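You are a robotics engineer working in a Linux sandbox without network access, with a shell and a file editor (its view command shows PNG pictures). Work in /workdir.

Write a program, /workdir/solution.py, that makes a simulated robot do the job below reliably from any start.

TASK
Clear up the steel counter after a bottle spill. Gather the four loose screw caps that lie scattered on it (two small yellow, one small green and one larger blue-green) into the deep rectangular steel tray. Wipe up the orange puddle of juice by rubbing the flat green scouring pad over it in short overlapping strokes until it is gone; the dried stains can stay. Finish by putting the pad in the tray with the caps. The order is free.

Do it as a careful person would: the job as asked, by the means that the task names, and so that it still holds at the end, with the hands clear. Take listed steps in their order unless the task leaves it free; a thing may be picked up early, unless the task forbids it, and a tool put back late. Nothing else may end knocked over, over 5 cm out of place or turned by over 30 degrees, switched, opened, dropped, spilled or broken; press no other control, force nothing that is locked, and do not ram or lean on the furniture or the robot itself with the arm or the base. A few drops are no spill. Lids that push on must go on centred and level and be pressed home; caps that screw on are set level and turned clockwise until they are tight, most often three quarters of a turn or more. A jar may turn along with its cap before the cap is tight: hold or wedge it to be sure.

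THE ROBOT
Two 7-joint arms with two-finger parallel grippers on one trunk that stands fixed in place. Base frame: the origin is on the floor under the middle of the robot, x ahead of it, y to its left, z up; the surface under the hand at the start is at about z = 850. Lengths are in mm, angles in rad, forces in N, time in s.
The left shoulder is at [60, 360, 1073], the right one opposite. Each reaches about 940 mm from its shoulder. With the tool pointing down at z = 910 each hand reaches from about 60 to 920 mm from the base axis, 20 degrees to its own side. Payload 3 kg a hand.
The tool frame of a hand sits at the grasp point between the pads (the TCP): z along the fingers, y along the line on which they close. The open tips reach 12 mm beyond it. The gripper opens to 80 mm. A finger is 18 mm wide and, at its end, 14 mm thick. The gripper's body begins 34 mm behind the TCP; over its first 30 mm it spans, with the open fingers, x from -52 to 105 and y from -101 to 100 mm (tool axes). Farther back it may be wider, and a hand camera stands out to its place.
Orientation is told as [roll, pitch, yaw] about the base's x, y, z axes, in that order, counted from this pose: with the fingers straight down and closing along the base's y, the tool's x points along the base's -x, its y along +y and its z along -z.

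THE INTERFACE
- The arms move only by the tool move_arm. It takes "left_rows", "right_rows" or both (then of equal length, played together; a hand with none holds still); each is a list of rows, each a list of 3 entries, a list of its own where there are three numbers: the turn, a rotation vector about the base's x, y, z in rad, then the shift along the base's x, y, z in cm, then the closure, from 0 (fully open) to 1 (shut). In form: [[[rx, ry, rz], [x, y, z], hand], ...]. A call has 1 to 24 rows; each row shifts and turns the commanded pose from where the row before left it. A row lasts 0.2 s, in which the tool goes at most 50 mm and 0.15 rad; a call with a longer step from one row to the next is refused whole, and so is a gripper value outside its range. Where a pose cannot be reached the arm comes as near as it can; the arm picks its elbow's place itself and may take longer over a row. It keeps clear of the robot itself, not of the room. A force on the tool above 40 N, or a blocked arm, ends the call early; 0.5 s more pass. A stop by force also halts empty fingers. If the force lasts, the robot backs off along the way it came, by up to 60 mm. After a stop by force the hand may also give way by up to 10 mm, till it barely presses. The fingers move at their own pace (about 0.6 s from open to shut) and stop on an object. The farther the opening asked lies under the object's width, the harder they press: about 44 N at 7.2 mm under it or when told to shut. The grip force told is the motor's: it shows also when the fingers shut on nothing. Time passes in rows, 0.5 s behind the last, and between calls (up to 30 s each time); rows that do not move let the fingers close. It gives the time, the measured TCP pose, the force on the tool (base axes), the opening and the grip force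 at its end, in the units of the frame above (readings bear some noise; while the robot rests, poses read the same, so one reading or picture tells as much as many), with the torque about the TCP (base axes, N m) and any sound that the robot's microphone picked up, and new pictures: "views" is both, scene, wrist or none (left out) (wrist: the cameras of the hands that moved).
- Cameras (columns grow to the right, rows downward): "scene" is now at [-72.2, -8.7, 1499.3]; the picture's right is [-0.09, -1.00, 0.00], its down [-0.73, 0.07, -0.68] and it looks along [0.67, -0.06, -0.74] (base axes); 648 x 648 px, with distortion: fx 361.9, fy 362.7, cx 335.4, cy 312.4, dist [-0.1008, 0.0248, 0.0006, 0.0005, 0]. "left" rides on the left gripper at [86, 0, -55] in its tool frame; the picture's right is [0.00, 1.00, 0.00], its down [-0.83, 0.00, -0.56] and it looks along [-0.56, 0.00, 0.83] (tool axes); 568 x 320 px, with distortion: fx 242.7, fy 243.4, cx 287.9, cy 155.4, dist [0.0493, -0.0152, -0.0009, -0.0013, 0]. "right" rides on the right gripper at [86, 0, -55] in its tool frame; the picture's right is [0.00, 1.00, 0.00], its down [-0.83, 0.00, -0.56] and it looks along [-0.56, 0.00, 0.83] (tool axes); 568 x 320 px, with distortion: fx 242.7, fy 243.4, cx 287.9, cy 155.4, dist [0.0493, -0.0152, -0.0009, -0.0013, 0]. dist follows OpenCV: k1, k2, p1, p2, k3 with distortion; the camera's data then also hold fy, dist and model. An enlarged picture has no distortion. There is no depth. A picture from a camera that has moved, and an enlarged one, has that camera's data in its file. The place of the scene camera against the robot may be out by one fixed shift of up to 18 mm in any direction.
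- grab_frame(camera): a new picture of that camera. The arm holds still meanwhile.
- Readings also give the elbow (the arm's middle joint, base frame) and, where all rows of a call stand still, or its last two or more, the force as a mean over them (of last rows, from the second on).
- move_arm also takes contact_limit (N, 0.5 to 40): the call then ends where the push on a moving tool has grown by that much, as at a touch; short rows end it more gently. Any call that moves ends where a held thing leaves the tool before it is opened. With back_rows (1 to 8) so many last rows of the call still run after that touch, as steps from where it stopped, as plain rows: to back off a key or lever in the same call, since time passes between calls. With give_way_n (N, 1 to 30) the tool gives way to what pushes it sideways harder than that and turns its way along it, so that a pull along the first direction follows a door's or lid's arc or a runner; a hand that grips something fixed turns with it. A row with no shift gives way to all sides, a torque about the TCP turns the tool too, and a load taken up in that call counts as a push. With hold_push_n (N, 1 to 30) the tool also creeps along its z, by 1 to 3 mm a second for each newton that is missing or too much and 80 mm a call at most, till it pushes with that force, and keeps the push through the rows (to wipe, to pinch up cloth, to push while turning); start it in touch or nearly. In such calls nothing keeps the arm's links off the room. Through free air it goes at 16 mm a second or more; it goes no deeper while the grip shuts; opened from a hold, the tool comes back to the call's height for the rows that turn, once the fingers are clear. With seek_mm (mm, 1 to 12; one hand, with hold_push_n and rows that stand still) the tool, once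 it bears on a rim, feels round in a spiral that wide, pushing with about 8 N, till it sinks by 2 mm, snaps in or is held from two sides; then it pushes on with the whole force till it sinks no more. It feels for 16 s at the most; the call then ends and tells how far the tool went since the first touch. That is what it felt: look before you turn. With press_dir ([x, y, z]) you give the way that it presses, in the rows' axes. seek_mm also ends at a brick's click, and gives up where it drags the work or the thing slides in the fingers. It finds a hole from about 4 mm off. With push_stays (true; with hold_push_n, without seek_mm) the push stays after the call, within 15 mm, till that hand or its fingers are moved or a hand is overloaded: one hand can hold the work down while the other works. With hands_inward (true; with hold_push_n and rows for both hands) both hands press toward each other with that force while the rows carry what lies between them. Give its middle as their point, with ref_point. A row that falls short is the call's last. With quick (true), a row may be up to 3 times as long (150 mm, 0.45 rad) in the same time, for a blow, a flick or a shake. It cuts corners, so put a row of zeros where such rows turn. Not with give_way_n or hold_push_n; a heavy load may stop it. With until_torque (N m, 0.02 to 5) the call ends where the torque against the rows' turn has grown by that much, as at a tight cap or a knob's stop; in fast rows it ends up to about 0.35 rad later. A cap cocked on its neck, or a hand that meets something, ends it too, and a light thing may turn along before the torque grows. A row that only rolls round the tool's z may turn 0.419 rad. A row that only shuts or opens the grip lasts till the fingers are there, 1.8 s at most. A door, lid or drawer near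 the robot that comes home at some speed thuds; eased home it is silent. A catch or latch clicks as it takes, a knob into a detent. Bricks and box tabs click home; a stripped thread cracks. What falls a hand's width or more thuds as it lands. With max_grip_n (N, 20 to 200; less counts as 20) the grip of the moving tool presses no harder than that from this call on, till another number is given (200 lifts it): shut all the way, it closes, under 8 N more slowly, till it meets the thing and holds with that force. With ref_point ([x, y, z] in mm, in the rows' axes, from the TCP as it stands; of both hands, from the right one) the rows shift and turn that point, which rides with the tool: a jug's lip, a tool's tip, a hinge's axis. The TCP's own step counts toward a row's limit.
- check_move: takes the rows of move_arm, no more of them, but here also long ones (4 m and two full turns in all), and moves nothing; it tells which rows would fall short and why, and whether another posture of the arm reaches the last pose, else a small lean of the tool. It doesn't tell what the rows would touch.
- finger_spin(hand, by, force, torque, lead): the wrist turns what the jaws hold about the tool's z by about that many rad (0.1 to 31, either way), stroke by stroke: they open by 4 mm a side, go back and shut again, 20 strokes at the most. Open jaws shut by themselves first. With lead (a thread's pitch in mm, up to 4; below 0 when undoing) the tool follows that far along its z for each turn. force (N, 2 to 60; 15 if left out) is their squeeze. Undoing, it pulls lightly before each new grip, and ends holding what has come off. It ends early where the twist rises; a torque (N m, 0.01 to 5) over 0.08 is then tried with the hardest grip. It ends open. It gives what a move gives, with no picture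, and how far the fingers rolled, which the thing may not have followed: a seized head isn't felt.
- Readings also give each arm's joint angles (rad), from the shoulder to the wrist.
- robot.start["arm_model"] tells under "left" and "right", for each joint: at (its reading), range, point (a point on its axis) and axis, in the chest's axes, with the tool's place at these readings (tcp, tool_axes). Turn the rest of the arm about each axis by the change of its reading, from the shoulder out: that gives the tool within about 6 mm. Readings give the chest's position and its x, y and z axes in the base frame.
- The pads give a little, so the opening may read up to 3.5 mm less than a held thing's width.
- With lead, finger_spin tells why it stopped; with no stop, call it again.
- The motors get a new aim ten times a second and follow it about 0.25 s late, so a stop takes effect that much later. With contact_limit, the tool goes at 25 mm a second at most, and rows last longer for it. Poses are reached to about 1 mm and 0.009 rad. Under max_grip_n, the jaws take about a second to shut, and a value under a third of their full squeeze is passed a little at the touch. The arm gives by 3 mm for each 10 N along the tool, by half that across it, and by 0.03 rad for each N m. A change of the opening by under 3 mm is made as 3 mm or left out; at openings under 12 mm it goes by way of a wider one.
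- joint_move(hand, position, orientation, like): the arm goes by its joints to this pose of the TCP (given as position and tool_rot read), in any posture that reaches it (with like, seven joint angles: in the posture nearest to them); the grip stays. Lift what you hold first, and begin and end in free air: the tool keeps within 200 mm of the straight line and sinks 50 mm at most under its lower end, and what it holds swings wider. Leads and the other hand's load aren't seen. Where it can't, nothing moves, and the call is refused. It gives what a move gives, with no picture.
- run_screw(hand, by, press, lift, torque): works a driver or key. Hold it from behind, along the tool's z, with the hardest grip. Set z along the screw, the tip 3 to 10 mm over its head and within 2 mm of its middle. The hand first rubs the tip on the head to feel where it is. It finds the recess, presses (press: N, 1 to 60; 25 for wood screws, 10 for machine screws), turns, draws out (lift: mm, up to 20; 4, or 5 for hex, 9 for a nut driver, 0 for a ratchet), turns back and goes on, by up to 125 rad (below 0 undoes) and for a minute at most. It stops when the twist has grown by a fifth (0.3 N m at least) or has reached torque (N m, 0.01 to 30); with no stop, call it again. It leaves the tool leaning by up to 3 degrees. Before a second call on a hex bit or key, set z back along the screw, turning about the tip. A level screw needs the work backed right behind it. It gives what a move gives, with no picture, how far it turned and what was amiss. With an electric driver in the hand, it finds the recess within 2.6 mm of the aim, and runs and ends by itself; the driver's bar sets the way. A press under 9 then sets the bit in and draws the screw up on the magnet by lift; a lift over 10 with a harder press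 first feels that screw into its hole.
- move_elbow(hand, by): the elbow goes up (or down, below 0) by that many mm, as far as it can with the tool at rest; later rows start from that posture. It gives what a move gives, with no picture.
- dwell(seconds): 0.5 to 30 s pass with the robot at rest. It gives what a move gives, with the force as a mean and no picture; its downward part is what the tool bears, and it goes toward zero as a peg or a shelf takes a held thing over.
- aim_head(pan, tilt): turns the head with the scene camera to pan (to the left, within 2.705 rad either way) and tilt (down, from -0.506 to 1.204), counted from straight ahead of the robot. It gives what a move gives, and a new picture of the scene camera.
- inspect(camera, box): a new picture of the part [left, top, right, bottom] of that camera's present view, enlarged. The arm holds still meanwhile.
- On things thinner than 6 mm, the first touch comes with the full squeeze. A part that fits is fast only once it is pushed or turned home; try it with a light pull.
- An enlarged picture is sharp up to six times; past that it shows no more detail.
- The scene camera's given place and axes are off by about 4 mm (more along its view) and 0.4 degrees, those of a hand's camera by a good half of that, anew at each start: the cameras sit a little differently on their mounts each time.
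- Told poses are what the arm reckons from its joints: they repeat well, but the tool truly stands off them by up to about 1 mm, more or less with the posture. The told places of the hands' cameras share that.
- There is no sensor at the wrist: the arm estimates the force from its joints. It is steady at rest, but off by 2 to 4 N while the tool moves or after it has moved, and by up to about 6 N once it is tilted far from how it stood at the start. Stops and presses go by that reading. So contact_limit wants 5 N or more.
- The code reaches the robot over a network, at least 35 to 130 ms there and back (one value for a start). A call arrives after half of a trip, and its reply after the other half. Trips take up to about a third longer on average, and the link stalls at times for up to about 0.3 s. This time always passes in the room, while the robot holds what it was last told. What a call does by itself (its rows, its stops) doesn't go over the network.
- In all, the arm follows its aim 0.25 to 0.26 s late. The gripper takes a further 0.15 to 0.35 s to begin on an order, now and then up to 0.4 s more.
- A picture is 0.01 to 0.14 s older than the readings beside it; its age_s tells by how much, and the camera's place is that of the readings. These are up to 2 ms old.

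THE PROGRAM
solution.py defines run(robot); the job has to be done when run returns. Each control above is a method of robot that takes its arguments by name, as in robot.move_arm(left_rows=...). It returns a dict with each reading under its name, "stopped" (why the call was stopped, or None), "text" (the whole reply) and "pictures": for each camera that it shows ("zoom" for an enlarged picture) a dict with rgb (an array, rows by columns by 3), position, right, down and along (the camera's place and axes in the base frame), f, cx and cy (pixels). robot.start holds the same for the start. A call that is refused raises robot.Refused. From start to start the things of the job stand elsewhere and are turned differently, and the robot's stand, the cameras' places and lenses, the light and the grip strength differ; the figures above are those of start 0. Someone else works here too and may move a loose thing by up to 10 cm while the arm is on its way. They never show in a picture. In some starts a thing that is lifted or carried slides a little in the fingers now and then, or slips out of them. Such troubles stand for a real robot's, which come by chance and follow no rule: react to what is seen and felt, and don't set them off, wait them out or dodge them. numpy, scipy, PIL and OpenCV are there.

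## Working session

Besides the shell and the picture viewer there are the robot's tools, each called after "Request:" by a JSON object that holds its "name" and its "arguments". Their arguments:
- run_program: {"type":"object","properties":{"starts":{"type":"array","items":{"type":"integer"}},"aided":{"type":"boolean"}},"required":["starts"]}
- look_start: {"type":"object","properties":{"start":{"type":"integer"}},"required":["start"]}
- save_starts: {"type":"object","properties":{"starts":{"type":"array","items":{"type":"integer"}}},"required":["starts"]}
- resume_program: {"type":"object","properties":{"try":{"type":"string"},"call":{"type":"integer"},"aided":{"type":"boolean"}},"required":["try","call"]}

Start 0 reads:
clock: 0.0
left_position: [487.1, 216.5, 1255.6]
left_tool_rot: [0.0, 0.0, 0.0]
left_contact_force: [0.0, 0.0, 0.0]
left_moment: [0.0, 0.0, 0.0]
left_gripper_width: 80.0
left_grip_force: 0.0
left_joint angles: [0.143, -0.335, 0.148, 1.95, 0.049, 1.525, 0.279]
left_elbow: [31.9, 352.0, 1397.9]
right_position: [642.8, -275.6, 1217.9]
right_tool_rot: [0.0, 0.0, 0.0]
right_contact_force: [0.0, 0.0, 0.0]
right_moment: [0.0, 0.0, 0.0]
right_gripper_width: 80.0
right_grip_force: 0.0
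right_joint angles: [0.094, 0.091, 0.052, 1.58, -0.005, 1.473, 0.147]
right_elbow: [170.0, -345.0, 1379.9]
chest position: [-0.1, 0.0, 1073.0]
chest axes: [[1.0, -0.0002, 0.0], [0.0002, 1.0, 0.0], [0.0, 0.0, 1.0]]
head pan, tilt: [-0.094, 0.829]
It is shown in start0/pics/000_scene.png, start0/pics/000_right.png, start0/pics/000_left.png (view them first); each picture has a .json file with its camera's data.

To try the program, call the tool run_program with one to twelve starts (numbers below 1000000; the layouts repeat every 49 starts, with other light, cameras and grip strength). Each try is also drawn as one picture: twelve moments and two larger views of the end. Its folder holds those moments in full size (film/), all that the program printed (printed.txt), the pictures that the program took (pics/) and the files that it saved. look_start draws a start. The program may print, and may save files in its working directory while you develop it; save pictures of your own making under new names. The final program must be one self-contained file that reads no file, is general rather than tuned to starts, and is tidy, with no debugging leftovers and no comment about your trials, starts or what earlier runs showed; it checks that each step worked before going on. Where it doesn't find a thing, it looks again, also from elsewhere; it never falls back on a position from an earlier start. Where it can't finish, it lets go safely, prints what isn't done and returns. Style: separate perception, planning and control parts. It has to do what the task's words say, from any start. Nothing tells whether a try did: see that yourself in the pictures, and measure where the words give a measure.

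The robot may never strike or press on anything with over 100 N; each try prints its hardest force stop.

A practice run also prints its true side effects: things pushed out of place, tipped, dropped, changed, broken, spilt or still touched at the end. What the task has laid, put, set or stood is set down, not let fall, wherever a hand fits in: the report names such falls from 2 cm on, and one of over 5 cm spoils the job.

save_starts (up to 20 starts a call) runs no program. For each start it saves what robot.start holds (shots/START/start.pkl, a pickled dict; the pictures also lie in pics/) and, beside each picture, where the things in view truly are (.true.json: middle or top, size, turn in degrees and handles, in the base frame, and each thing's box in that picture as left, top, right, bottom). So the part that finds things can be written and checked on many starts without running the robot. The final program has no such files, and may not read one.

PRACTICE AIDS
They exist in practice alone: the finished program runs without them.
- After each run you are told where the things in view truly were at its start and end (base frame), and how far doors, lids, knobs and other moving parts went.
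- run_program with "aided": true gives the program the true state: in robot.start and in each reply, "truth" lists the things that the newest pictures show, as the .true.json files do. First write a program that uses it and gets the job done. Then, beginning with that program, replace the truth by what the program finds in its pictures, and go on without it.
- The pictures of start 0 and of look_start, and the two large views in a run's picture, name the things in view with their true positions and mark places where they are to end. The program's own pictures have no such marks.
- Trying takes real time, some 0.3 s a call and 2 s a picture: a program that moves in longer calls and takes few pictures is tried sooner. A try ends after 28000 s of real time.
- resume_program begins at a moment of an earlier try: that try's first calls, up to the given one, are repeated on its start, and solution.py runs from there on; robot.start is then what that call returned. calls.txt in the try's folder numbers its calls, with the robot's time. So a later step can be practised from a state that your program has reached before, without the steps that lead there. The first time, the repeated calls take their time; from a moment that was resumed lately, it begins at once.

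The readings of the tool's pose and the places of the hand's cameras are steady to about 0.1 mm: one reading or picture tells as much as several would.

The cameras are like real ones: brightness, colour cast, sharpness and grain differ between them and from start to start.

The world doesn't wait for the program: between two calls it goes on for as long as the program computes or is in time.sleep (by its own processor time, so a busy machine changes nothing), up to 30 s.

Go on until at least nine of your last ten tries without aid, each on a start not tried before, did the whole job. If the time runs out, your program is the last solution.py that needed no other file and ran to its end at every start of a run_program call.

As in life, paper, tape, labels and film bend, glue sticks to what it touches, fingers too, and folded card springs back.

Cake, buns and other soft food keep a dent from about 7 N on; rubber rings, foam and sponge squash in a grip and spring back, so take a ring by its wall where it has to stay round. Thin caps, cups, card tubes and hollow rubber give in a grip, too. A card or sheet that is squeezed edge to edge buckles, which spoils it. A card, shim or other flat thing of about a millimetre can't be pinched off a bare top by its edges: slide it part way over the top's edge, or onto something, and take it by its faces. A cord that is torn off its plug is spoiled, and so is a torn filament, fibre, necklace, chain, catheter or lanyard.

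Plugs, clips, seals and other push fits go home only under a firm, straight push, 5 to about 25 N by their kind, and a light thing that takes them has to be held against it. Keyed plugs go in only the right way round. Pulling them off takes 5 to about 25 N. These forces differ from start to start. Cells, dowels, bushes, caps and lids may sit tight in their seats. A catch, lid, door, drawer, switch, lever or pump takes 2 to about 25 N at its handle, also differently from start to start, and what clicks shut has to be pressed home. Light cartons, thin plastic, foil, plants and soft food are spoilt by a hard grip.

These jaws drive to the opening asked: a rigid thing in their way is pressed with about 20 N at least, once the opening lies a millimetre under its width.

```bash
cd /workdir; ls -laR . | head -50; cat start0/pics/*.json; nproc; python3 -V; python3 -c "import cv2, scipy, numpy; print(cv2.__version__, scipy.__version__, numpy.__version__)"
```

```text
.:
total 16
drwxr-xr-x  4 agent agent 4096 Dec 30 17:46 .
drwxr-xr-x 22 root  root  4096 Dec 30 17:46 ..
drwxr-xr-x  2 agent agent 4096 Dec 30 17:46 pics
drwxr-xr-x  3 agent agent 4096 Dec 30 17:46 start0

./pics:
total 8
drwxr-xr-x 2 agent agent 4096 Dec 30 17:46 .
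drwxr-xr-x 4 agent agent 4096 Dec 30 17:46 ..

./start0:
total 12
drwxr-xr-x 3 agent agent 4096 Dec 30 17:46 .
drwxr-xr-x 4 agent agent 4096 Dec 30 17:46 ..
drwxr-xr-x 2 agent agent 4096 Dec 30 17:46 pics

./start0/pics:
total 1072
drwxr-xr-x 2 agent agent   4096 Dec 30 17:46 .
drwxr-xr-x 3 agent agent   4096 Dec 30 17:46 ..
-rw-r--r-- 1 agent agent    271 Jan  1  1970 000_left.json
-rw-r--r-- 1 agent agent 233462 Jan  1  1970 000_left.png
-rw-r--r-- 1 agent agent    274 Jan  1  1970 000_right.json
-rw-r--r-- 1 agent agent 257792 Jan  1  1970 000_right.png
-rw-r--r-- 1 agent agent    274 Jan  1  1970 000_scene.json
-rw-r--r-- 1 agent agent 584077 Jan  1  1970 000_scene.png
{"position": [402.1, 216.7, 1310.3], "right": [-0.0023, 1.0, -0.0014], "down": [0.8271, 0.0028, 0.562], "along": [0.562, 0.0001, -0.8271], "f": 242.7, "cx": 287.9, "cy": 155.4, "fy": 243.4, "dist": [0.0493, -0.0152, -0.0009, -0.0013, 0], "model": "radial", "age_s": 0.09}{"position": [557.4, -276.4, 1272.2], "right": [-0.0015, 1.0, -0.0006], "down": [0.8268, 0.0016, 0.5626], "along": [0.5626, 0.0003, -0.8267], "f": 242.7, "cx": 287.9, "cy": 155.4, "fy": 243.4, "dist": [0.0493, -0.0152, -0.0009, -0.0013, 0], "model": "radial", "age_s": 0.08}{"position": [-72.2, -8.7, 1499.3], "right": [-0.0944, -0.9955, 0.0], "down": [-0.7343, 0.0696, -0.6752], "along": [0.6722, -0.0637, -0.7376], "f": 361.9, "cx": 335.4, "cy": 312.4, "fy": 362.7, "dist": [-0.1008, 0.0248, 0.0006, 0.0005, 0], "model": "radial", "age_s": 0.096}2
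Python 3.13.15
4.12.0 1.16.1 2.3.5
```

View /workdir/start0/pics/000_scene.png

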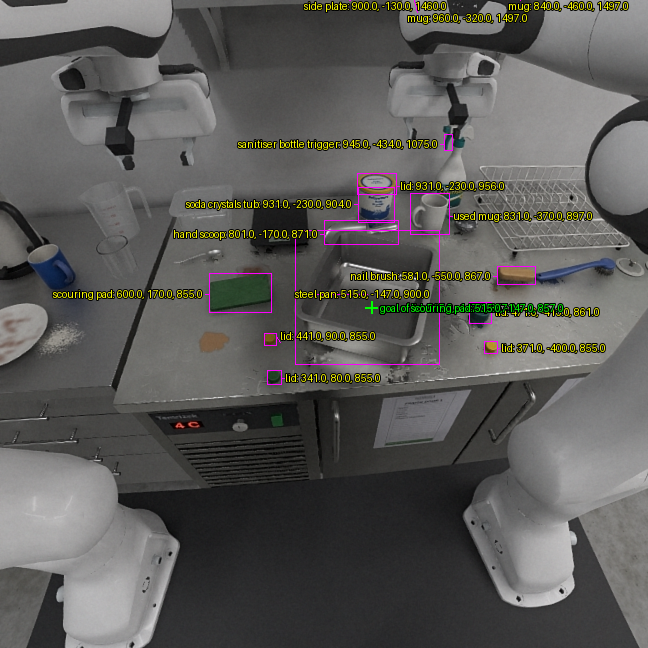

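View /workdir/start0/pics/000_right.png

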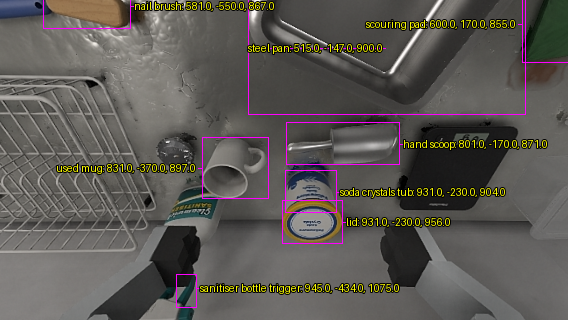

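View /workdir/start0/pics/000_left.png

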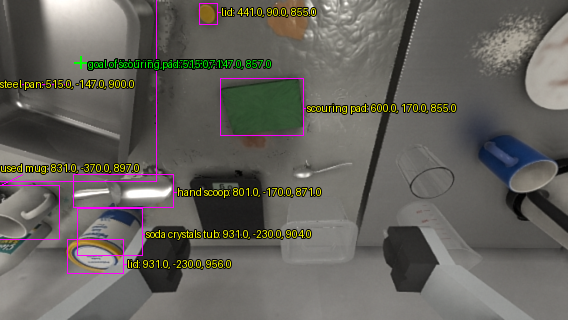

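Request:
{"name": "save_starts", "arguments": {"starts": [0,1,2,3,4,5,6,7,8,9,10,11,12,13,14,15,16,17,18,19]}}

```text
shots/0: start.pkl, pics/000_scene.true.json, pics/000_right.true.json, pics/000_left.true.json
shots/1: start.pkl, pics/000_scene.true.json, pics/000_right.true.json, pics/000_left.true.json
shots/2: start.pkl, pics/000_scene.true.json, pics/000_right.true.json, pics/000_left.true.json
shots/3: start.pkl, pics/000_scene.true.json, pics/000_right.true.json, pics/000_left.true.json
shots/4: start.pkl, pics/000_scene.true.json, pics/000_right.true.json, pics/000_left.true.json
shots/5: start.pkl, pics/000_scene.true.json, pics/000_right.true.json, pics/000_left.true.json
shots/6: start.pkl, pics/000_scene.true.json, pics/000_right.true.json, pics/000_left.true.json
shots/7: start.pkl, pics/000_scene.true.json, pics/000_right.true.json, pics/000_left.true.json
shots/8: start.pkl, pics/000_scene.true.json, pics/000_right.true.json, pics/000_left.true.json
shots/9: start.pkl, pics/000_scene.true.json, pics/000_right.true.json, pics/000_left.true.json
shots/10: start.pkl, pics/000_scene.true.json, pics/000_right.true.json, pics/000_left.true.json
shots/11: start.pkl, pics/000_scene.true.json, pics/000_right.true.json, pics/000_left.true.json
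shots/12: start.pkl, pics/000_scene.true.json, pics/000_right.true.json, pics/000_left.true.json
shots/13: start.pkl, pics/000_scene.true.json, pics/000_right.true.json, pics/000_left.true.json
shots/14: start.pkl, pics/000_scene.true.json, pics/000_right.true.json, pics/000_left.true.json
shots/15: start.pkl, pics/000_scene.true.json, pics/000_right.true.json, pics/000_left.true.json
shots/16: start.pkl, pics/000_scene.true.json, pics/000_right.true.json, pics/000_left.true.json
shots/17: start.pkl, pics/000_scene.true.json, pics/000_right.true.json, pics/000_left.true.json
shots/18: start.pkl, pics/000_scene.true.json, pics/000_right.true.json, pics/000_left.true.json
shots/19: start.pkl, pics/000_scene.true.json, pics/000_right.true.json, pics/000_left.true.json
```

```bash
cd /workdir; ls shots/0/pics; cat shots/0/pics/000_scene.true.json; echo; python3 -c "
import pickle
d=pickle.load(open('shots/0/start.pkl','rb'))
for k,v in d.items():
    if k=='pictures':
        for c,p in v.items(): print(c,{a:(b if a!='rgb' else b.shape) for a,b in p.items()})
    else: print(k,':',v)
"
```

```text
000_left.json
000_left.png
000_left.true.json
000_right.json
000_right.png
000_right.true.json
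000_scene.json
000_scene.png
000_scene.true.json
{"time_s": 0.0, "things": [{"name": "lid", "centre": [341.0, 80.0, 855.0], "size": [27.0, 27.0, 11.0], "yaw": -90.0, "tilt": 0, "foot_top_z": [850.0, 861.0], "box": [267, 370, 281, 384]}, {"name": "steel pan", "centre": [515.0, -147.0, 900.0], "size": [325.0, 265.0, 100.0], "yaw": 156.0, "tilt": 0, "foot_top_z": [850.0, 950.0], "box": [295, 230, 439, 364]}, {"name": "lid", "centre": [371.0, -400.0, 855.0], "size": [27.0, 27.0, 11.0], "yaw": -90.0, "tilt": 0, "foot_top_z": [850.0, 861.0], "box": [484, 341, 497, 353]}, {"name": "lid", "centre": [471.0, -410.0, 861.0], "size": [48.0, 48.0, 22.0], "yaw": -90.0, "tilt": 0, "foot_top_z": [850.0, 872.0], "box": [469, 302, 491, 323]}, {"name": "lid", "centre": [441.0, 90.0, 855.0], "size": [27.0, 27.0, 11.0], "yaw": -90.0, "tilt": 0, "foot_top_z": [850.0, 861.0], "box": [264, 333, 276, 345]}, {"name": "scouring pad", "centre": [600.0, 170.0, 855.0], "corners": [[658.0, 104.0, 855.0], [638.0, 249.0, 855.0], [542.0, 236.0, 855.0], [563.0, 91.0, 855.0]], "top_z": 859.0, "box": [209, 273, 271, 312]}, {"name": "sanitiser bottle trigger", "centre": [945.0, -434.0, 1075.0], "handles": [[944.0, -427.0, 1070.0]], "moves": "turns", "axis": [-0.98, -0.17, 0.0], "pivot": [946.0, -438.0, 1098.0], "now": -0.0, "shut_open": [0.0, 20.0], "box": [444, 134, 452, 150]}, {"name": "side plate", "centre": [900.0, -130.0, 1460.0], "size": [200.0, 197.0, 20.0], "yaw": -113.0, "tilt": 0, "foot_top_z": [1450.0, 1470.0], "box": [304, -34, 397, -22]}, {"name": "mug", "centre": [840.0, -460.0, 1497.0], "size": [116.0, 78.0, 95.0], "yaw": -157.0, "tilt": 0, "foot_top_z": [1450.0, 1545.0], "handles": [[791.0, -481.0, 1505.0]], "box": [508, -30, 533, -21]}, {"name": "lid", "centre": [931.0, -230.0, 956.0], "size":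 [118.0, 118.0, 10.0], "yaw": -90.0, "tilt": 0, "foot_top_z": [951.0, 961.0], "box": [357, 173, 396, 194]}, {"name": "used mug", "centre": [831.0, -370.0, 897.0], "size": [116.0, 78.0, 95.0], "yaw": 110.0, "tilt": 0, "foot_top_z": [850.0, 945.0], "handles": [[812.0, -320.0, 905.0]], "box": [410, 193, 449, 234]}, {"name": "hand scoop", "centre": [801.0, -170.0, 871.0], "size": [219.0, 75.0, 41.0], "yaw": -85.0, "tilt": 0, "foot_top_z": [850.0, 891.0], "handles": [[808.0, -235.0, 875.0]], "box": [324, 220, 398, 244]}, {"name": "mug", "centre": [960.0, -320.0, 1497.0], "size": [116.0, 78.0, 95.0], "yaw": -122.0, "tilt": 0, "foot_top_z": [1450.0, 1545.0], "handles": [[931.0, -366.0, 1505.0]], "box": [407, -33, 428, -25]}, {"name": "soda crystals tub", "centre": [931.0, -230.0, 904.0], "size": [110.0, 110.0, 107.0], "yaw": -90.0, "tilt": 0, "foot_top_z": [850.0, 957.0], "box": [358, 187, 394, 222]}, {"name": "nail brush", "centre": [581.0, -550.0, 867.0], "size": [95.0, 36.0, 34.0], "yaw": -102.0, "tilt": 0, "foot_top_z": [850.0, 884.0], "box": [497, 266, 535, 284]}]}
stopped : None
text : clock: 0.0
left_position: [487.1, 216.5, 1255.6]
left_tool_rot: [0.0, 0.0, 0.0]
left_contact_force: [0.0, 0.0, 0.0]
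left_moment: [0.0, 0.0, 0.0]
left_gripper_width: 80.0
left_grip_force: 0.0
left_joint angles: [0.143, -0.335, 0.148, 1.95, 0.049, 1.525, 0.279]
left_elbow: [31.9, 352.0, 1397.9]
right_position: [642.8, -275.6, 1217.9]
right_tool_rot: [0.0, 0.0, 0.0]
right_contact_force: [0.0, 0.0, 0.0]
right_moment: [0.0, 0.0, 0.0]
right_gripper_width: 80.0
right_grip_force: 0.0
right_joint angles: [0.094, 0.091, 0.052, 1.58, -0.005, 1.473, 0.147]
right_elbow: [170.0, -345.0, 1379.9]
chest position: [-0.1, 0.0, 1073.0]
chest axes: [[1.0, -0.0002, 0.0], [0.0002, 1.0, 0.0], [0.0, 0.0, 1.0]]
head pan, tilt: [-0.094, 0.829]
clock : 0.0
left_position : [487.1, 216.5, 1255.6]
left_tool_rot : [0.0, 0.0, 0.0]
left_contact_force : [0.0, 0.0, 0.0]
left_moment : [0.0, 0.0, 0.0]
left_gripper_width : 80.0
left_grip_force : 0.0
left_joint angles : [0.143, -0.335, 0.148, 1.95, 0.049, 1.525, 0.279]
left_elbow : [31.9, 352.0, 1397.9]
right_position : [642.8, -275.6, 1217.9]
right_tool_rot : [0.0, 0.0, 0.0]
right_contact_force : [0.0, 0.0, 0.0]
right_moment : [0.0, 0.0, 0.0]
right_gripper_width : 80.0
right_grip_force : 0.0
right_joint angles : [0.094, 0.091, 0.052, 1.58, -0.005, 1.473, 0.147]
right_elbow : [170.0, -345.0, 1379.9]
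chest position : [-0.1, 0.0, 1073.0]
chest axes : [[1.0, -0.0002, 0.0], [0.0002, 1.0, 0.0], [0.0, 0.0, 1.0]]
head pan, tilt : [-0.094, 0.829]
scene {'position': array([ -72.2,   -8.7, 1499.3]), 'right': array([-0.0944, -0.9955,  0.    ]), 'down': array([-0.7343,  0.0696, -0.6752]), 'along': array([ 0.6722, -0.0637, -0.7376]), 'f': 361.9, 'cx': 335.4, 'cy': 312.4, 'fy': 362.7, 'dist': array([-0.1008,  0.0248,  0.0006,  0.0005,  0.    ]), 'model': 'radial', 'age_s': 0.096, 'rgb': (648, 648, 3)}
right {'position': array([ 557.4, -276.4, 1272.2]), 'right': array([-1.5e-03,  1.0e+00, -6.0e-04]), 'down': array([0.8268, 0.0016, 0.5626]), 'along': array([ 5.626e-01,  3.000e-04, -8.267e-01]), 'f': 242.7, 'cx': 287.9, 'cy': 155.4, 'fy': 243.4, 'dist': array([ 0.0493, -0.0152, -0.0009, -0.0013,  0.    ]), 'model': 'radial', 'age_s': 0.08, 'rgb': (320, 568, 3)}
left {'position': array([ 402.1,  216.7, 1310.3]), 'right': array([-0.0023,  1.    , -0.0014]), 'down': array([0.8271, 0.0028, 0.562 ]), 'along': array([ 5.620e-01,  1.000e-04, -8.271e-01]), 'f': 242.7, 'cx': 287.9, 'cy': 155.4, 'fy': 243.4, 'dist': array([ 0.0493, -0.0152, -0.0009, -0.0013,  0.    ]), 'model': 'radial', 'age_s': 0.09, 'rgb': (320, 568, 3)}
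arm_model : {'left': {'at': [0.14277, -0.3358, 0.14765, 1.94936, 0.04904, 1.52507, 0.27995], 'range': [[-2.86234, 2.86234], [-1.72788, 1.72788], [-2.86234, 2.86234], [0.10472, 3.03687], [-2.86234, 2.86234], [-0.57596, 3.12414], [-3.64774, 2.07694]], 'point': [[60.0, 360.0, 0.0], [60.0, 360.0, 0.0], [-43.1, 374.8, 298.3], [31.5, 351.8, 325.2], [402.7, 241.0, 389.9], [402.7, 241.0, 389.9], [487.2, 216.6, 282.8]], 'axis': [[0.0, 0.0, -1.0], [0.1422, 0.9898, 0.0], [0.3262, -0.0469, -0.9441], [0.2781, 0.9593, 0.0485], [-0.9601, 0.276, 0.0461], [0.2762, 0.9611, -0.0006], [0.0006, 0.0004, 1.0]], 'slides': [False, False, False, False, False, False, False], 'tcp': [487.1, 216.6, 182.8], 'tool_axes': [[-1.0, -0.0001, 0.0006], [-0.0001, 1.0, -0.0004], [-0.0006, -0.0004, -1.0]]}, 'right': {'at': [0.0946, 0.09023, 0.05219, 1.57882, -0.00454, 1.47253, 0.14748], 'range': [[-2.86234, 2.86234], [-1.72788, 1.72788], [-2.86234, 2.86234], [0.10472, 3.03687], [-2.86234, 2.86234], [-0.57596, 3.12414], [-3.64774, 2.07694]], 'point': [[60.0, -360.0, 0.0], [60.0, -360.0, 0.0], [88.3, -357.3, 314.7], [169.6, -345.3, 307.3], [555.7, -288.5, 351.8], [555.7, -288.5, 351.8], [642.7, -275.5, 244.8]], 'axis': [[0.0, 0.0, 1.0], [-0.0945, 0.9955, 0.0], [0.0897, 0.0085, 0.9959], [-0.1461, 0.9893, 0.0047], [0.9844, 0.1459, -0.098], [-0.1466, 0.9892, 0.0002], [0.0001, 0.0002, -1.0]], 'slides': [False, False, False, False, False, False, False], 'tcp': [642.7, -275.5, 144.8], 'tool_axes': [[-1.0, 0.0003, -0.0001], [0.0003, 1.0, 0.0002], [0.0001, 0.0002, -1.0]]}}
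```

Request:
{"name": "save_starts", "arguments": {"starts": [20,21,22,23,24,25,26,27,28,29]}}

```text
shots/20: start.pkl, pics/000_scene.true.json, pics/000_right.true.json, pics/000_left.true.json
shots/21: start.pkl, pics/000_scene.true.json, pics/000_right.true.json, pics/000_left.true.json
shots/22: start.pkl, pics/000_scene.true.json, pics/000_right.true.json, pics/000_left.true.json
shots/23: start.pkl, pics/000_scene.true.json, pics/000_right.true.json, pics/000_left.true.json
shots/24: start.pkl, pics/000_scene.true.json, pics/000_right.true.json, pics/000_left.true.json
shots/25: start.pkl, pics/000_scene.true.json, pics/000_right.true.json, pics/000_left.true.json
shots/26: start.pkl, pics/000_scene.true.json, pics/000_right.true.json, pics/000_left.true.json
shots/27: start.pkl, pics/000_scene.true.json, pics/000_right.true.json, pics/000_left.true.json
shots/28: start.pkl, pics/000_scene.true.json, pics/000_right.true.json, pics/000_left.true.json
shots/29: start.pkl, pics/000_scene.true.json, pics/000_right.true.json, pics/000_left.true.json
```

```bash
cd /workdir; mkdir -p dev; cat > dev/summ.py <<'E'
import json,pickle,glob,sys,os
import numpy as np
from PIL import Image
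ss=sorted(int(os.path.basename(p)) for p in glob.glob('shots/*'))
for s in ss:
    d=pickle.load(open(f'shots/{s}/start.pkl','rb'))
    T={}
    for c in ['scene','left','right']:
        for t in json.load(open(f'shots/{s}/pics/000_{c}.true.json'))['things']:
            T[(t['name'],tuple(t['centre']))]=t
    print(s,'L',d['left_position'],'R',d['right_position'],d['head pan, tilt'], d['left_tool_rot'], d['pictures']['scene']['position'])
    for (n,c),t in sorted(T.items()):
        if n in('steel pan','scouring pad') or (n=='lid' and c[2]<900):
            if n=='scouring pad':
                k=np.array(t['corners']); e=k[1]-k[0]
                print('   ',n,c,'long',round(np.linalg.norm(e)),round(np.linalg.norm(k[2]-k[1])),'yaw',round(np.degrees(np.arctan2(e[1],e[0]))),t['top_z'])
            else: print('   ',n,c,t['size'],t['yaw'],t['foot_top_z'],t['tilt'])
    print('    others:',[(n,c[:2]) for (n,c) in T if not(n in('steel pan','scouring pad') or (n=='lid' and c[2]<900)) and c[2]<1200])
E
python3 dev/summ.py | head -130
python3 -c "
from PIL import Image
for k in range(3):
    im=Image.new('RGB',(648*3,330*4))
    for i in range(12):
        s=k*12+i
        if s>29: break
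        im.paste(Image.open(f'shots/{s}/pics/000_scene.png').crop((0,120,648,450)),(648*(i%3),330*(i//3)))
    im.save(f'dev/m{k}.png')
"
```

```text
0 L [487.1, 216.5, 1255.6] R [642.8, -275.6, 1217.9] [-0.094, 0.829] [0.0, 0.0, 0.0] [ -72.2   -8.7 1499.3]
    lid (341.0, 80.0, 855.0) [27.0, 27.0, 11.0] -90.0 [850.0, 861.0] 0
    lid (371.0, -400.0, 855.0) [27.0, 27.0, 11.0] -90.0 [850.0, 861.0] 0
    lid (441.0, 90.0, 855.0) [27.0, 27.0, 11.0] -90.0 [850.0, 861.0] 0
    lid (471.0, -410.0, 861.0) [48.0, 48.0, 22.0] -90.0 [850.0, 872.0] 0
    scouring pad (600.0, 170.0, 855.0) long 146 97 yaw 98 859.0
    steel pan (515.0, -147.0, 900.0) [325.0, 265.0, 100.0] 156.0 [850.0, 950.0] 0
    others: [('sanitiser bottle trigger', (945.0, -434.0)), ('lid', (931.0, -230.0)), ('used mug', (831.0, -370.0)), ('hand scoop', (801.0, -170.0)), ('soda crystals tub', (931.0, -230.0)), ('nail brush', (581.0, -550.0))]
1 L [604.0, 199.2, 1243.8] R [602.4, -299.5, 1241.1] [-0.028, 0.773] [0.002, -0.002, -0.004] [ -68.3   -2.7 1504.6]
    lid (431.0, 80.0, 855.0) [27.0, 27.0, 11.0] -90.0 [850.0, 861.0] 0
    lid (461.0, -400.0, 855.0) [27.0, 27.0, 11.0] -90.0 [850.0, 861.0] 0
    lid (531.0, 90.0, 855.0) [27.0, 27.0, 11.0] -90.0 [850.0, 861.0] 0
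    lid (561.0, -410.0, 861.0) [48.0, 48.0, 22.0] -90.0 [850.0, 872.0] 0
    scouring pad (700.0, 170.0, 855.0) long 146 97 yaw 98 859.0
    steel pan (536.0, -89.0, 900.0) [325.0, 265.0, 100.0] 0.0 [850.0, 950.0] 0
    others: []
2 L [608.0, 218.4, 1243.2] R [499.4, -300.3, 1200.8] [-0.134, 0.569] [0.0, 0.0, 0.0] [ -59.5  -14.2 1525.2]
    lid (498.0, 80.0, 855.0) [27.0, 27.0, 11.0] -90.0 [850.0, 861.0] 0
    lid (528.0, -400.0, 855.0) [27.0, 27.0, 11.0] -90.0 [850.0, 861.0] 0
    lid (598.0, 90.0, 855.0) [27.0, 27.0, 11.0] -90.0 [850.0, 861.0] 0
    lid (628.0, -410.0, 861.0) [48.0, 48.0, 22.0] -90.0 [850.0, 872.0] 0
    scouring pad (700.0, 170.0, 855.0) long 146 97 yaw 98 859.0
    steel pan (650.0, -155.0, 900.0) [325.0, 265.0, 100.0] -2.0 [850.0, 950.0] 0
    others: []
3 L [544.9, 223.2, 1200.4] R [603.1, -343.8, 1256.3] [-0.117, 0.951] [0.0, 0.0, 0.0] [ -80.8   -9.8 1488.6]
    lid (400.0, 80.0, 855.0) [27.0, 27.0, 11.0] -90.0 [850.0, 861.0] 0
    lid (430.0, -400.0, 855.0) [27.0, 27.0, 11.0] -90.0 [850.0, 861.0] 0
    lid (500.0, 90.0, 855.0) [27.0, 27.0, 11.0] -90.0 [850.0, 861.0] 0
    lid (530.0, -410.0, 861.0) [48.0, 48.0, 22.0] -90.0 [850.0, 872.0] 0
    scouring pad (650.0, 170.0, 855.0) long 146 97 yaw 98 859.0
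    steel pan (493.0, -164.0, 900.0) [325.0, 265.0, 100.0] 178.0 [850.0, 950.0] 0
    others: [('nail brush', (640.0, -550.0)), ('teaspoon', (810.0, 300.0)), ('sanitiser bottle trigger', (1003.0, -433.0))]
4 L [586.9, 252.5, 1224.6] R [519.2, -228.3, 1190.3] [-0.04, 0.885] [-0.002, 0.0, -0.002] [ -75.5   -3.5 1494.3]
    lid (334.0, 130.0, 855.0) [27.0, 27.0, 11.0] -90.0 [850.0, 861.0] 0
    lid (364.0, -350.0, 855.0) [27.0, 27.0, 11.0] -90.0 [850.0, 861.0] 0
    lid (434.0, 140.0, 855.0) [27.0, 27.0, 11.0] -90.0 [850.0, 861.0] 0
    lid (464.0, -360.0, 861.0) [48.0, 48.0, 22.0] -90.0 [850.0, 872.0] 0
    scouring pad (600.0, 220.0, 855.0) long 146 97 yaw 98 859.0
    steel pan (497.0, -62.0, 900.0) [325.0, 265.0, 100.0] 169.0 [850.0, 950.0] 0
    others: [('teaspoon', (744.0, 350.0)), ('clear tub lid', (894.0, 340.0)), ('nail brush', (574.0, -500.0)), ('used mug', (824.0, -320.0)), ('hand scoop', (794.0, -120.0)), ('kitchen scale tare button', (788.0, 65.0))]
5 L [561.7, 287.5, 1256.9] R [657.3, -211.4, 1208.0] [0.052, 0.916] [0.0, 0.0, 0.0] [ -77.8    4.5 1491.6]
    lid (422.0, 130.0, 855.0) [27.0, 27.0, 11.0] -90.0 [850.0, 861.0] 0
    lid (452.0, -350.0, 855.0) [27.0, 27.0, 11.0] -90.0 [850.0, 861.0] 0
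    lid (522.0, 140.0, 855.0) [27.0, 27.0, 11.0] -90.0 [850.0, 861.0] 0
    lid (552.0, -360.0, 861.0) [48.0, 48.0, 22.0] -90.0 [850.0, 872.0] 0
    scouring pad (700.0, 220.0, 855.0) long 146 97 yaw 98 859.0
    steel pan (604.0, -109.0, 900.0) [325.0, 265.0, 100.0] -163.0 [850.0, 950.0] 0
    others: [('hand scoop', (882.0, -120.0)), ('used mug', (912.0, -320.0)), ('sanitiser bottle trigger', (1026.0, -384.0)), ('lid', (1012.0, -180.0)), ('nail brush', (662.0, -500.0))]
6 L [559.6, 220.3, 1261.7] R [562.7, -278.0, 1209.4] [-0.08, 0.803] [0.0, 0.0, 0.0] [ -70.3   -7.5 1501.8]
    lid (455.0, 80.0, 855.0) [27.0, 27.0, 11.0] -90.0 [850.0, 861.0] 0
    lid (485.0, -400.0, 855.0) [27.0, 27.0, 11.0] -90.0 [850.0, 861.0] 0
    lid (555.0, 90.0, 855.0) [27.0, 27.0, 11.0] -90.0 [850.0, 861.0] 0
    lid (585.0, -410.0, 861.0) [48.0, 48.0, 22.0] -90.0 [850.0, 872.0] 0
    scouring pad (700.0, 170.0, 855.0) long 146 97 yaw 98 859.0
    steel pan (599.0, -173.0, 900.0) [325.0, 265.0, 100.0] -7.0 [850.0, 950.0] 0
    others: []
7 L [491.8, 240.6, 1242.3] R [516.8, -224.6, 1188.2] [-0.016, 0.93] [0.0, 0.002, 0.0] [-7.8700e+01 -1.4000e+00  1.4903e+03]
    lid (396.0, 130.0, 855.0) [27.0, 27.0, 11.0] -90.0 [850.0, 861.0] 0
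    lid (426.0, -350.0, 855.0) [27.0, 27.0, 11.0] -90.0 [850.0, 861.0] 0
    lid (496.0, 140.0, 855.0) [27.0, 27.0, 11.0] -90.0 [850.0, 861.0] 0
    lid (526.0, -360.0, 861.0) [48.0, 48.0, 22.0] -90.0 [850.0, 872.0] 0
    scouring pad (650.0, 220.0, 855.0) long 146 97 yaw 98 859.0
    steel pan (532.0, -101.0, 900.0) [325.0, 265.0, 100.0] 149.0 [850.0, 950.0] 0
    others: [('nail brush', (636.0, -500.0))]
8 L [565.8, 223.9, 1190.8] R [574.4, -364.7, 1216.9] [-0.145, 0.862] [0.0, 0.002, 0.0] [ -74.8  -13.  1496.4]
    lid (320.0, 80.0, 855.0) [27.0, 27.0, 11.0] -90.0 [850.0, 861.0] 0
    lid (350.0, -400.0, 855.0) [27.0, 27.0, 11.0] -90.0 [850.0, 861.0] 0
    lid (420.0, 90.0, 855.0) [27.0, 27.0, 11.0] -90.0 [850.0, 861.0] 0
    lid (450.0, -410.0, 861.0) [48.0, 48.0, 22.0] -90.0 [850.0, 872.0] 0
    scouring pad (600.0, 170.0, 855.0) long 146 97 yaw 98 859.0
    steel pan (517.0, -131.0, 900.0) [325.0, 265.0, 100.0] 157.0 [850.0, 950.0] 0
    others: [('teaspoon', (730.0, 300.0)), ('sanitiser bottle trigger', (923.0, -433.0)), ('nail brush', (560.0, -550.0)), ('clear tub lid', (880.0, 290.0)), ('used mug', (810.0, -370.0)), ('kitchen scale tare button', (774.0, 15.0)), ('clear tub', (880.0, 290.0)), ('tumbler', (720.0, 500.0))]
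9 L [604.8, 301.1, 1189.8] R [582.3, -183.9, 1240.9] [-0.014, 0.716] [0.0, 0.0, 0.0] [-6.5200e+01 -1.4000e+00  1.5102e+03]
    lid (375.0, 130.0, 855.0) [27.0, 27.0, 11.0] -90.0 [850.0, 861.0] 0
    lid (405.0, -350.0, 855.0) [27.0, 27.0, 11.0] -90.0 [850.0, 861.0] 0
    lid (475.0, 140.0, 855.0) [27.0, 27.0, 11.0] -90.0 [850.0, 861.0] 0
    lid (505.0, -360.0, 861.0) [48.0, 48.0, 22.0] -90.0 [850.0, 872.0] 0
    scouring pad (650.0, 220.0, 855.0) long 146 97 yaw 98 859.0
    steel pan (518.0, -92.0, 900.0) [325.0, 265.0, 100.0] -95.0 [850.0, 950.0] 0
    others: [('teaspoon', (785.0, 350.0)), ('clear tub lid', (935.0, 340.0)), ('tumbler', (770.0, 550.0)), ('clear tub', (935.0, 340.0))]
10 L [625.3, 199.9, 1190.7] R [542.8, -228.6, 1270.4] [-0.115, 0.911] [0.0, -0.002, 0.0] [ -77.8  -10.  1492. ]
    lid (401.0, 80.0, 855.0) [27.0, 27.0, 11.0] -90.0 [850.0, 861.0] 0
    lid (431.0, -400.0, 855.0) [27.0, 27.0, 11.0] -90.0 [850.0, 861.0] 0
    lid (501.0, 90.0, 855.0) [27.0, 27.0, 11.0] -90.0 [850.0, 861.0] 0
    lid (531.0, -410.0, 861.0) [48.0, 48.0, 22.0] -90.0 [850.0, 872.0] 0
    scouring pad (600.0, 170.0, 855.0) long 146 97 yaw 98 859.0
    steel pan (544.0, -172.0, 900.0) [325.0, 265.0, 100.0] 2.0 [850.0, 950.0] 0
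    others: [('teaspoon', (811.0, 300.0)), ('clear tub lid', (961.0, 290.0)), ('kitchen scale tare button', (854.0, 15.0)), ('tumbler', (720.0, 500.0))]
11 L [559.3, 67.3, 1271.3] R [511.3, -380.0, 1170.9] [-0.138, 0.876] [0.002, 0.0, -0.002] [ -75.7  -12.3 1495. ]
    lid (381.0, 30.0, 855.0) [27.0, 27.0, 11.0] -90.0 [850.0, 861.0] 0
    lid (411.0, -450.0, 855.0) [27.0, 27.0, 11.0] -90.0 [850.0, 861.0] 0
    lid (481.0, 40.0, 855.0) [27.0, 27.0, 11.0] -90.0 [850.0, 861.0] 0
    lid (511.0, -460.0, 861.0) [48.0, 48.0, 22.0] -90.0 [850.0, 872.0] 0
    scouring pad (650.0, 120.0, 855.0) long 146 97 yaw 98 859.0
    steel pan (590.0, -254.0, 900.0) [325.0, 265.0, 100.0] 7.0 [850.0, 950.0] 0
    others: [('nail brush', (621.0, -600.0))]
12 L [523.0, 111.6, 1171.7] R [408.8, -327.8, 1246.7] [-0.185, 0.742] [0.0, 0.0, 0.0] [ -68.3  -18.  1507.6]
    lid (315.0, 30.0, 855.0) [27.0, 27.0, 11.0] -90.0 [850.0, 861.0] 0
    lid (345.0, -450.0, 855.0) [27.0, 27.0, 11.0] -90.0 [850.0, 861.0] 0
    lid (415.0, 40.0, 855.0) [27.0, 27.0, 11.0] -90.0 [850.0, 861.0] 0
    lid (445.0, -460.0, 861.0) [48.0, 48.0, 22.0] -90.0 [850.0, 872.0] 0
    scouring pad (600.0, 120.0, 855.0) long 146 97 yaw 98 859.0
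    steel pan (456.0, -244.0, 900.0) [325.0, 265.0, 100.0] 1.0 [850.0, 950.0] 0
    others: [('teaspoon', (725.0, 250.0)), ('kitchen scale tare button', (769.0, -35.0)), ('clear tub lid', (875.0, 240.0))]
13 L [567.2, 247.8, 1224.3] R [588.3, -307.8, 1257.1] [-0.182, 0.895] [0.0, 0.0, 0.0] [ -77.7  -15.8 1493.3]
    lid (432.0, 80.0, 855.0) [27.0, 27.0, 11.0] -90.0 [850.0, 861.0] 0
    lid (462.0, -400.0, 855.0) [27.0, 27.0, 11.0] -90.0 [850.0, 861.0] 0
    lid (532.0, 90.0, 855.0) [27.0, 27.0, 11.0] -90.0 [850.0, 861.0] 0
    lid (562.0, -410.0, 861.0) [48.0, 48.0, 22.0] -90.0 [850.0, 872.0] 0
    scouring pad (700.0, 170.0, 855.0) long 146 97 yaw 98 859.0
    steel pan (643.0, -143.0, 900.0) [325.0, 265.0, 100.0] 0.0 [850.0, 950.0] 0
    others: []
14 L [568.2, 224.2, 1204.1] R [568.4, -355.5, 1173.8] [-0.126, 0.848] [0.002, 0.001, 0.0] [ -73.7  -11.4 1497.7]
    lid (441.0, 80.0, 855.0) [27.0, 27.0, 11.0] -90.0 [850.0, 861.0] 0
    lid (471.0, -400.0, 855.0) [27.0, 27.0, 11.0] -90.0 [850.0, 861.0] 0
    lid (541.0, 90.0, 855.0) [27.0, 27.0, 11.0] -90.0 [850.0, 861.0] 0
    lid (571.0, -410.0, 861.0) [48.0, 48.0, 22.0] -90.0 [850.0, 872.0] 0
    scouring pad (650.0, 170.0, 855.0) long 146 97 yaw 98 859.0
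    steel pan (588.0, -189.0, 900.0) [325.0, 265.0, 100.0] 178.0 [850.0, 950.0] 0
    others: [('nail brush', (681.0, -550.0))]
15 L [620.0, 89.9, 1201.6] R [451.9, -271.0, 1242.7] [-0.279, 0.805] [0.0, 0.002, 0.0] [ -73.8  -25.8 1501.7]
    lid (394.0, 30.0, 855.0) [27.0, 27.0, 11.0] -90.0 [850.0, 861.0] 0
    lid (424.0, -450.0, 855.0) [27.0, 27.0, 11.0] -90.0 [850.0, 861.0] 0
    lid (494.0, 40.0, 855.0) [27.0, 27.0, 11.0] -90.0 [850.0, 861.0] 0
    lid (524.0, -460.0, 861.0) [48.0, 48.0, 22.0] -90.0 [850.0, 872.0] 0
    scouring pad (650.0, 120.0, 855.0) long 146 97 yaw 98 859.0
    steel pan (475.0, -228.0, 900.0) [325.0, 265.0, 100.0] 77.0 [850.0, 950.0] 0
    others: [('teaspoon', (804.0, 250.0)), ('kitchen scale tare button', (848.0, -35.0)), ('clear tub lid', (954.0, 240.0))]
16 L [517.7, 128.3, 1194.1] R [565.7, -293.0, 1210.0] [-0.15, 0.682] [0.0, 0.0, -0.002] [ -64.5  -14.9 1513.5]
    lid (364.0, 80.0, 855.0) [27.0, 27.0, 11.0] -90.0 [850.0, 861.0] 0Exception ignored on flushing sys.stdout:
BrokenPipeError: [Errno 32] Broken pipe
```

View /workdir/dev/m0.png

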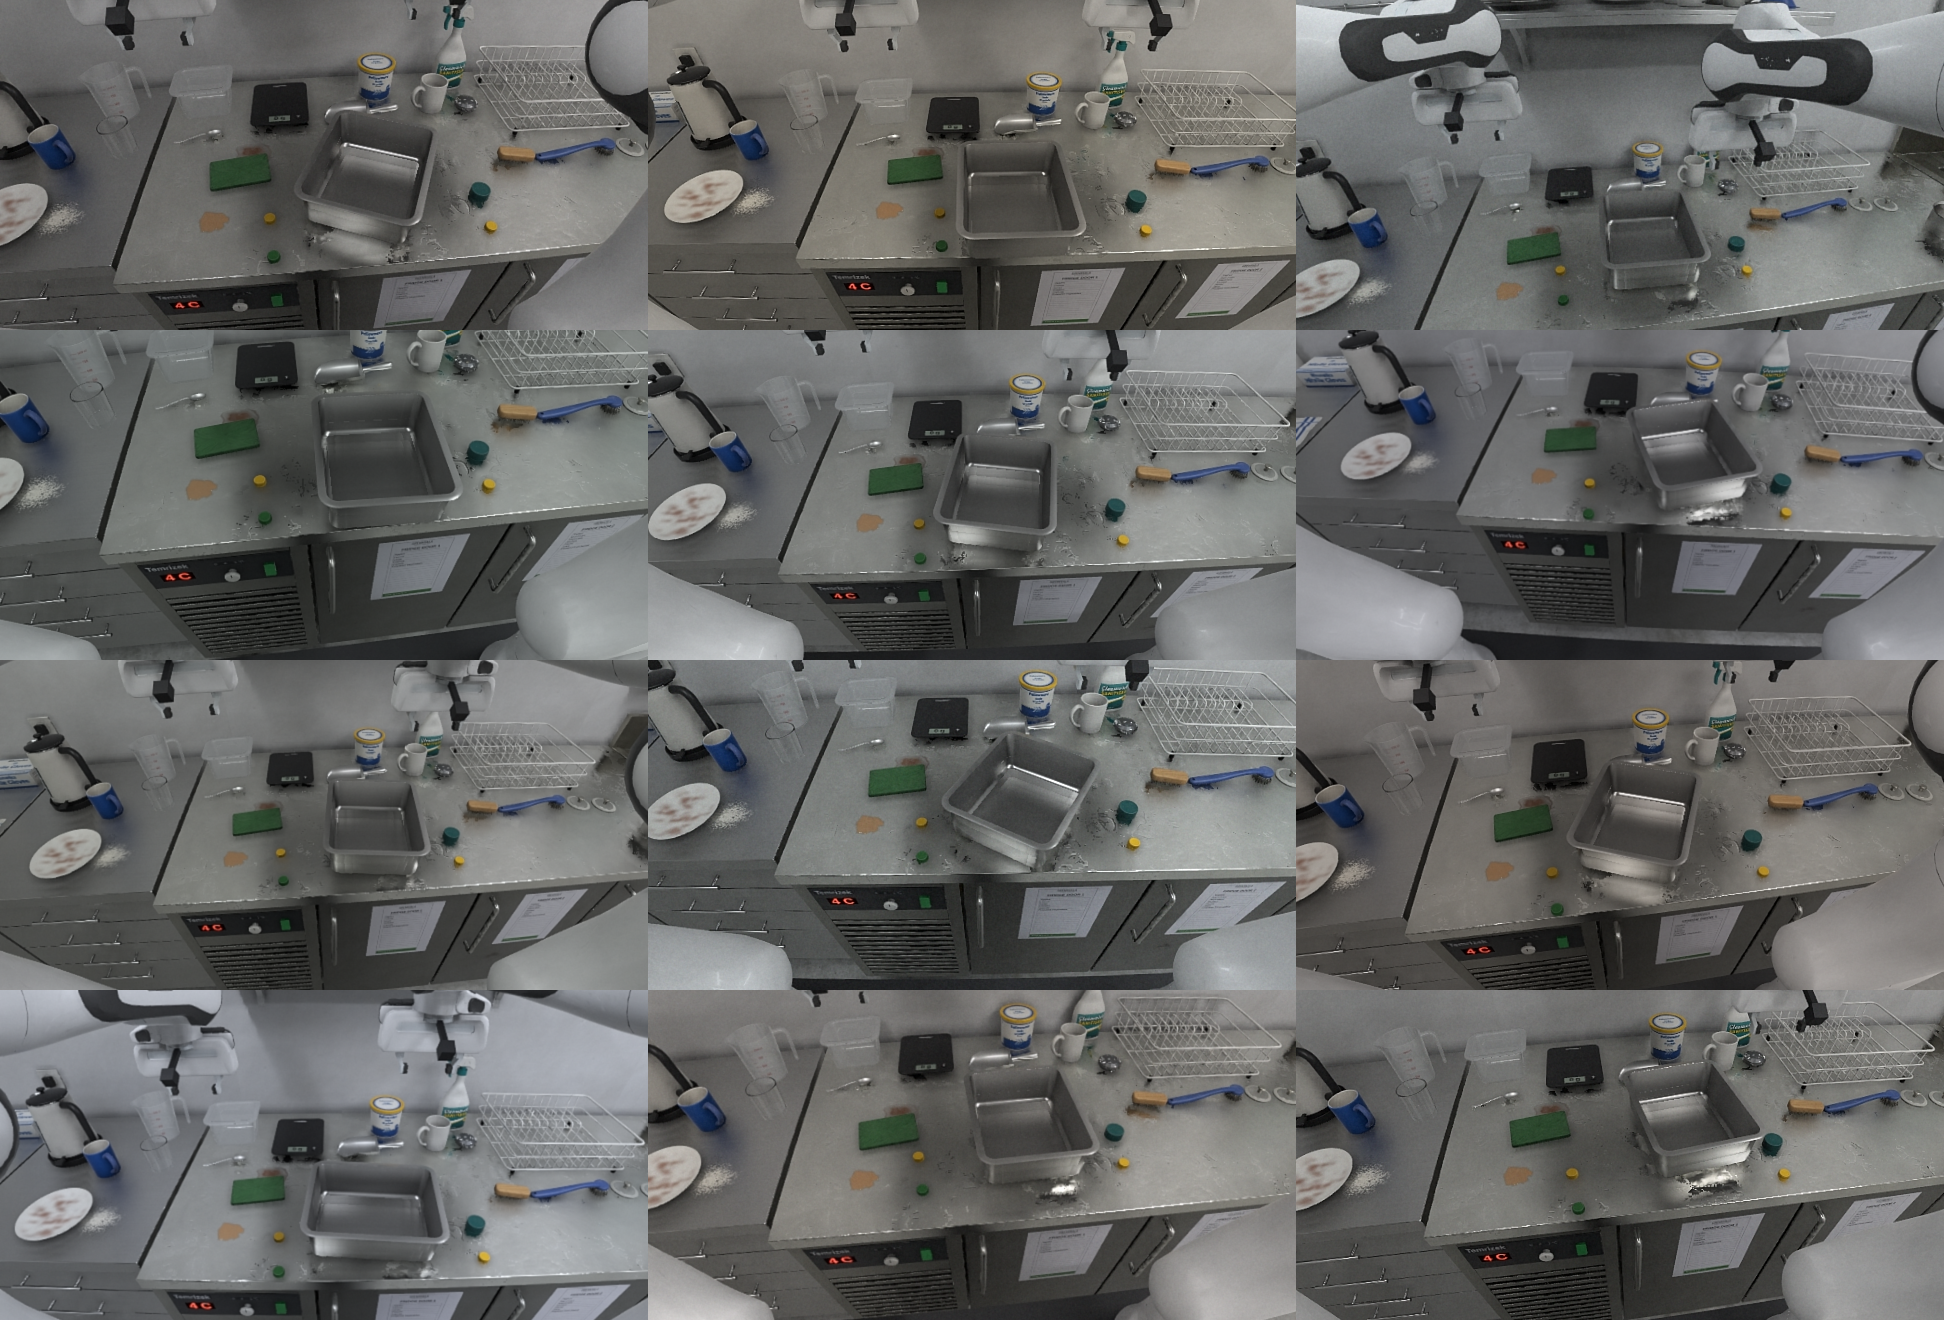

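```bash
cd /workdir; python3 dev/summ.py | grep -v others | tail -95 | cut -c1-110 | awk '/^[0-9]/{printf "\n%s ", $1; next} {gsub(/\[27.0, 27.0, 11.0\] -90.0 \[850.0, 861.0\] 0|\[48.0, 48.0, 22.0\] -90.0 \[850.0, 872.0\] 0|\[325.0, 265.0, 100.0\]|\[850.0, 950.0\] 0|\.0/,""); gsub(/ +/," "); printf "%s", $0}'
python3 -c "
from PIL import Image
im=Image.open('shots/0/pics/000_left.png').resize((568*3,320*3),Image.LANCZOS); im.save('dev/a.png')
"
```

```text
 lid (464, 90, 855)  lid (494, -410, 861)  scouring pad (650, 170, 855) long 146 97 yaw 98 859 steel pan (538, -176, 900) -176 
17  lid (436, 80, 855)  lid (466, -400, 855)  lid (536, 90, 855)  lid (566, -410, 861)  scouring pad (700, 170, 855) long 146 97 yaw 98 859 steel pan (611, -155, 900) 58 
18  lid (478, 80, 855)  lid (508, -400, 855)  lid (578, 90, 855)  lid (608, -410, 861)  scouring pad (700, 170, 855) long 146 97 yaw 98 859 steel pan (598, -207, 900) -174 
19  lid (436, 80, 855)  lid (466, -400, 855)  lid (536, 90, 855)  lid (566, -410, 861)  scouring pad (650, 170, 855) long 146 97 yaw 98 859 steel pan (548, -215, 900) -5 
20  lid (451, 80, 855)  lid (481, -400, 855)  lid (551, 90, 855)  lid (581, -410, 861)  scouring pad (650, 170, 855) long 146 97 yaw 98 859 steel pan (620, -120, 900) 164 
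21  lid (325, 80, 855)  lid (355, -400, 855)  lid (425, 90, 855)  lid (455, -410, 861)  scouring pad (600, 170, 855) long 146 97 yaw 98 859 steel pan (472, -177, 900) -177 
22  lid (434, 80, 855)  lid (464, -400, 855)  lid (534, 90, 855)  lid (564, -410, 861)  scouring pad (700, 170, 855) long 146 97 yaw 98 859 steel pan (531, -203, 900) -171 
23  lid (366, 30, 855)  lid (396, -450, 855)  lid (466, 40, 855)  lid (496, -460, 861)  scouring pad (650, 120, 855) long 146 97 yaw 98 859 steel pan (541, -203, 900) -78 
24  lid (333, 30, 855)  lid (363, -450, 855)  lid (433, 40, 855)  lid (463, -460, 861)  scouring pad (600, 120, 855) long 146 97 yaw 98 859 steel pan (466, -214, 900) 1 
25  lid (317, 80, 855)  lid (347, -400, 855)  lid (417, 90, 855)  lid (447, -410, 861)  scouring pad (600, 170, 855) long 146 97 yaw 98 859 steel pan (430, -215, 900) -173 
26  lid (368, 80, 855)  lid (398, -400, 855)  lid (468, 90, 855)  lid (498, -410, 861)  scouring pad (650, 170, 855) long 146 97 yaw 98 859 steel pan (519, -101, 900) -175 
27  lid (314, 80, 855)  lid (344, -400, 855)  lid (414, 90, 855)  lid (444, -410, 861)  scouring pad (600, 170, 855) long 146 97 yaw 98 859 steel pan (407, -201, 900) -88 
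28  lid (447, 80, 855)  lid (477, -400, 855)  lid (547, 90, 855)  lid (577, -410, 861)  scouring pad (650, 170, 855) long 146 97 yaw 98 859 steel pan (530, -156, 900) -75 
29  lid (374, 130, 855)  lid (404, -350, 855)  lid (474, 140, 855)  lid (504, -360, 861)  scouring pad (650, 220, 855) long 146 97 yaw 98 859 steel pan (514, -175, 900) 3 
```

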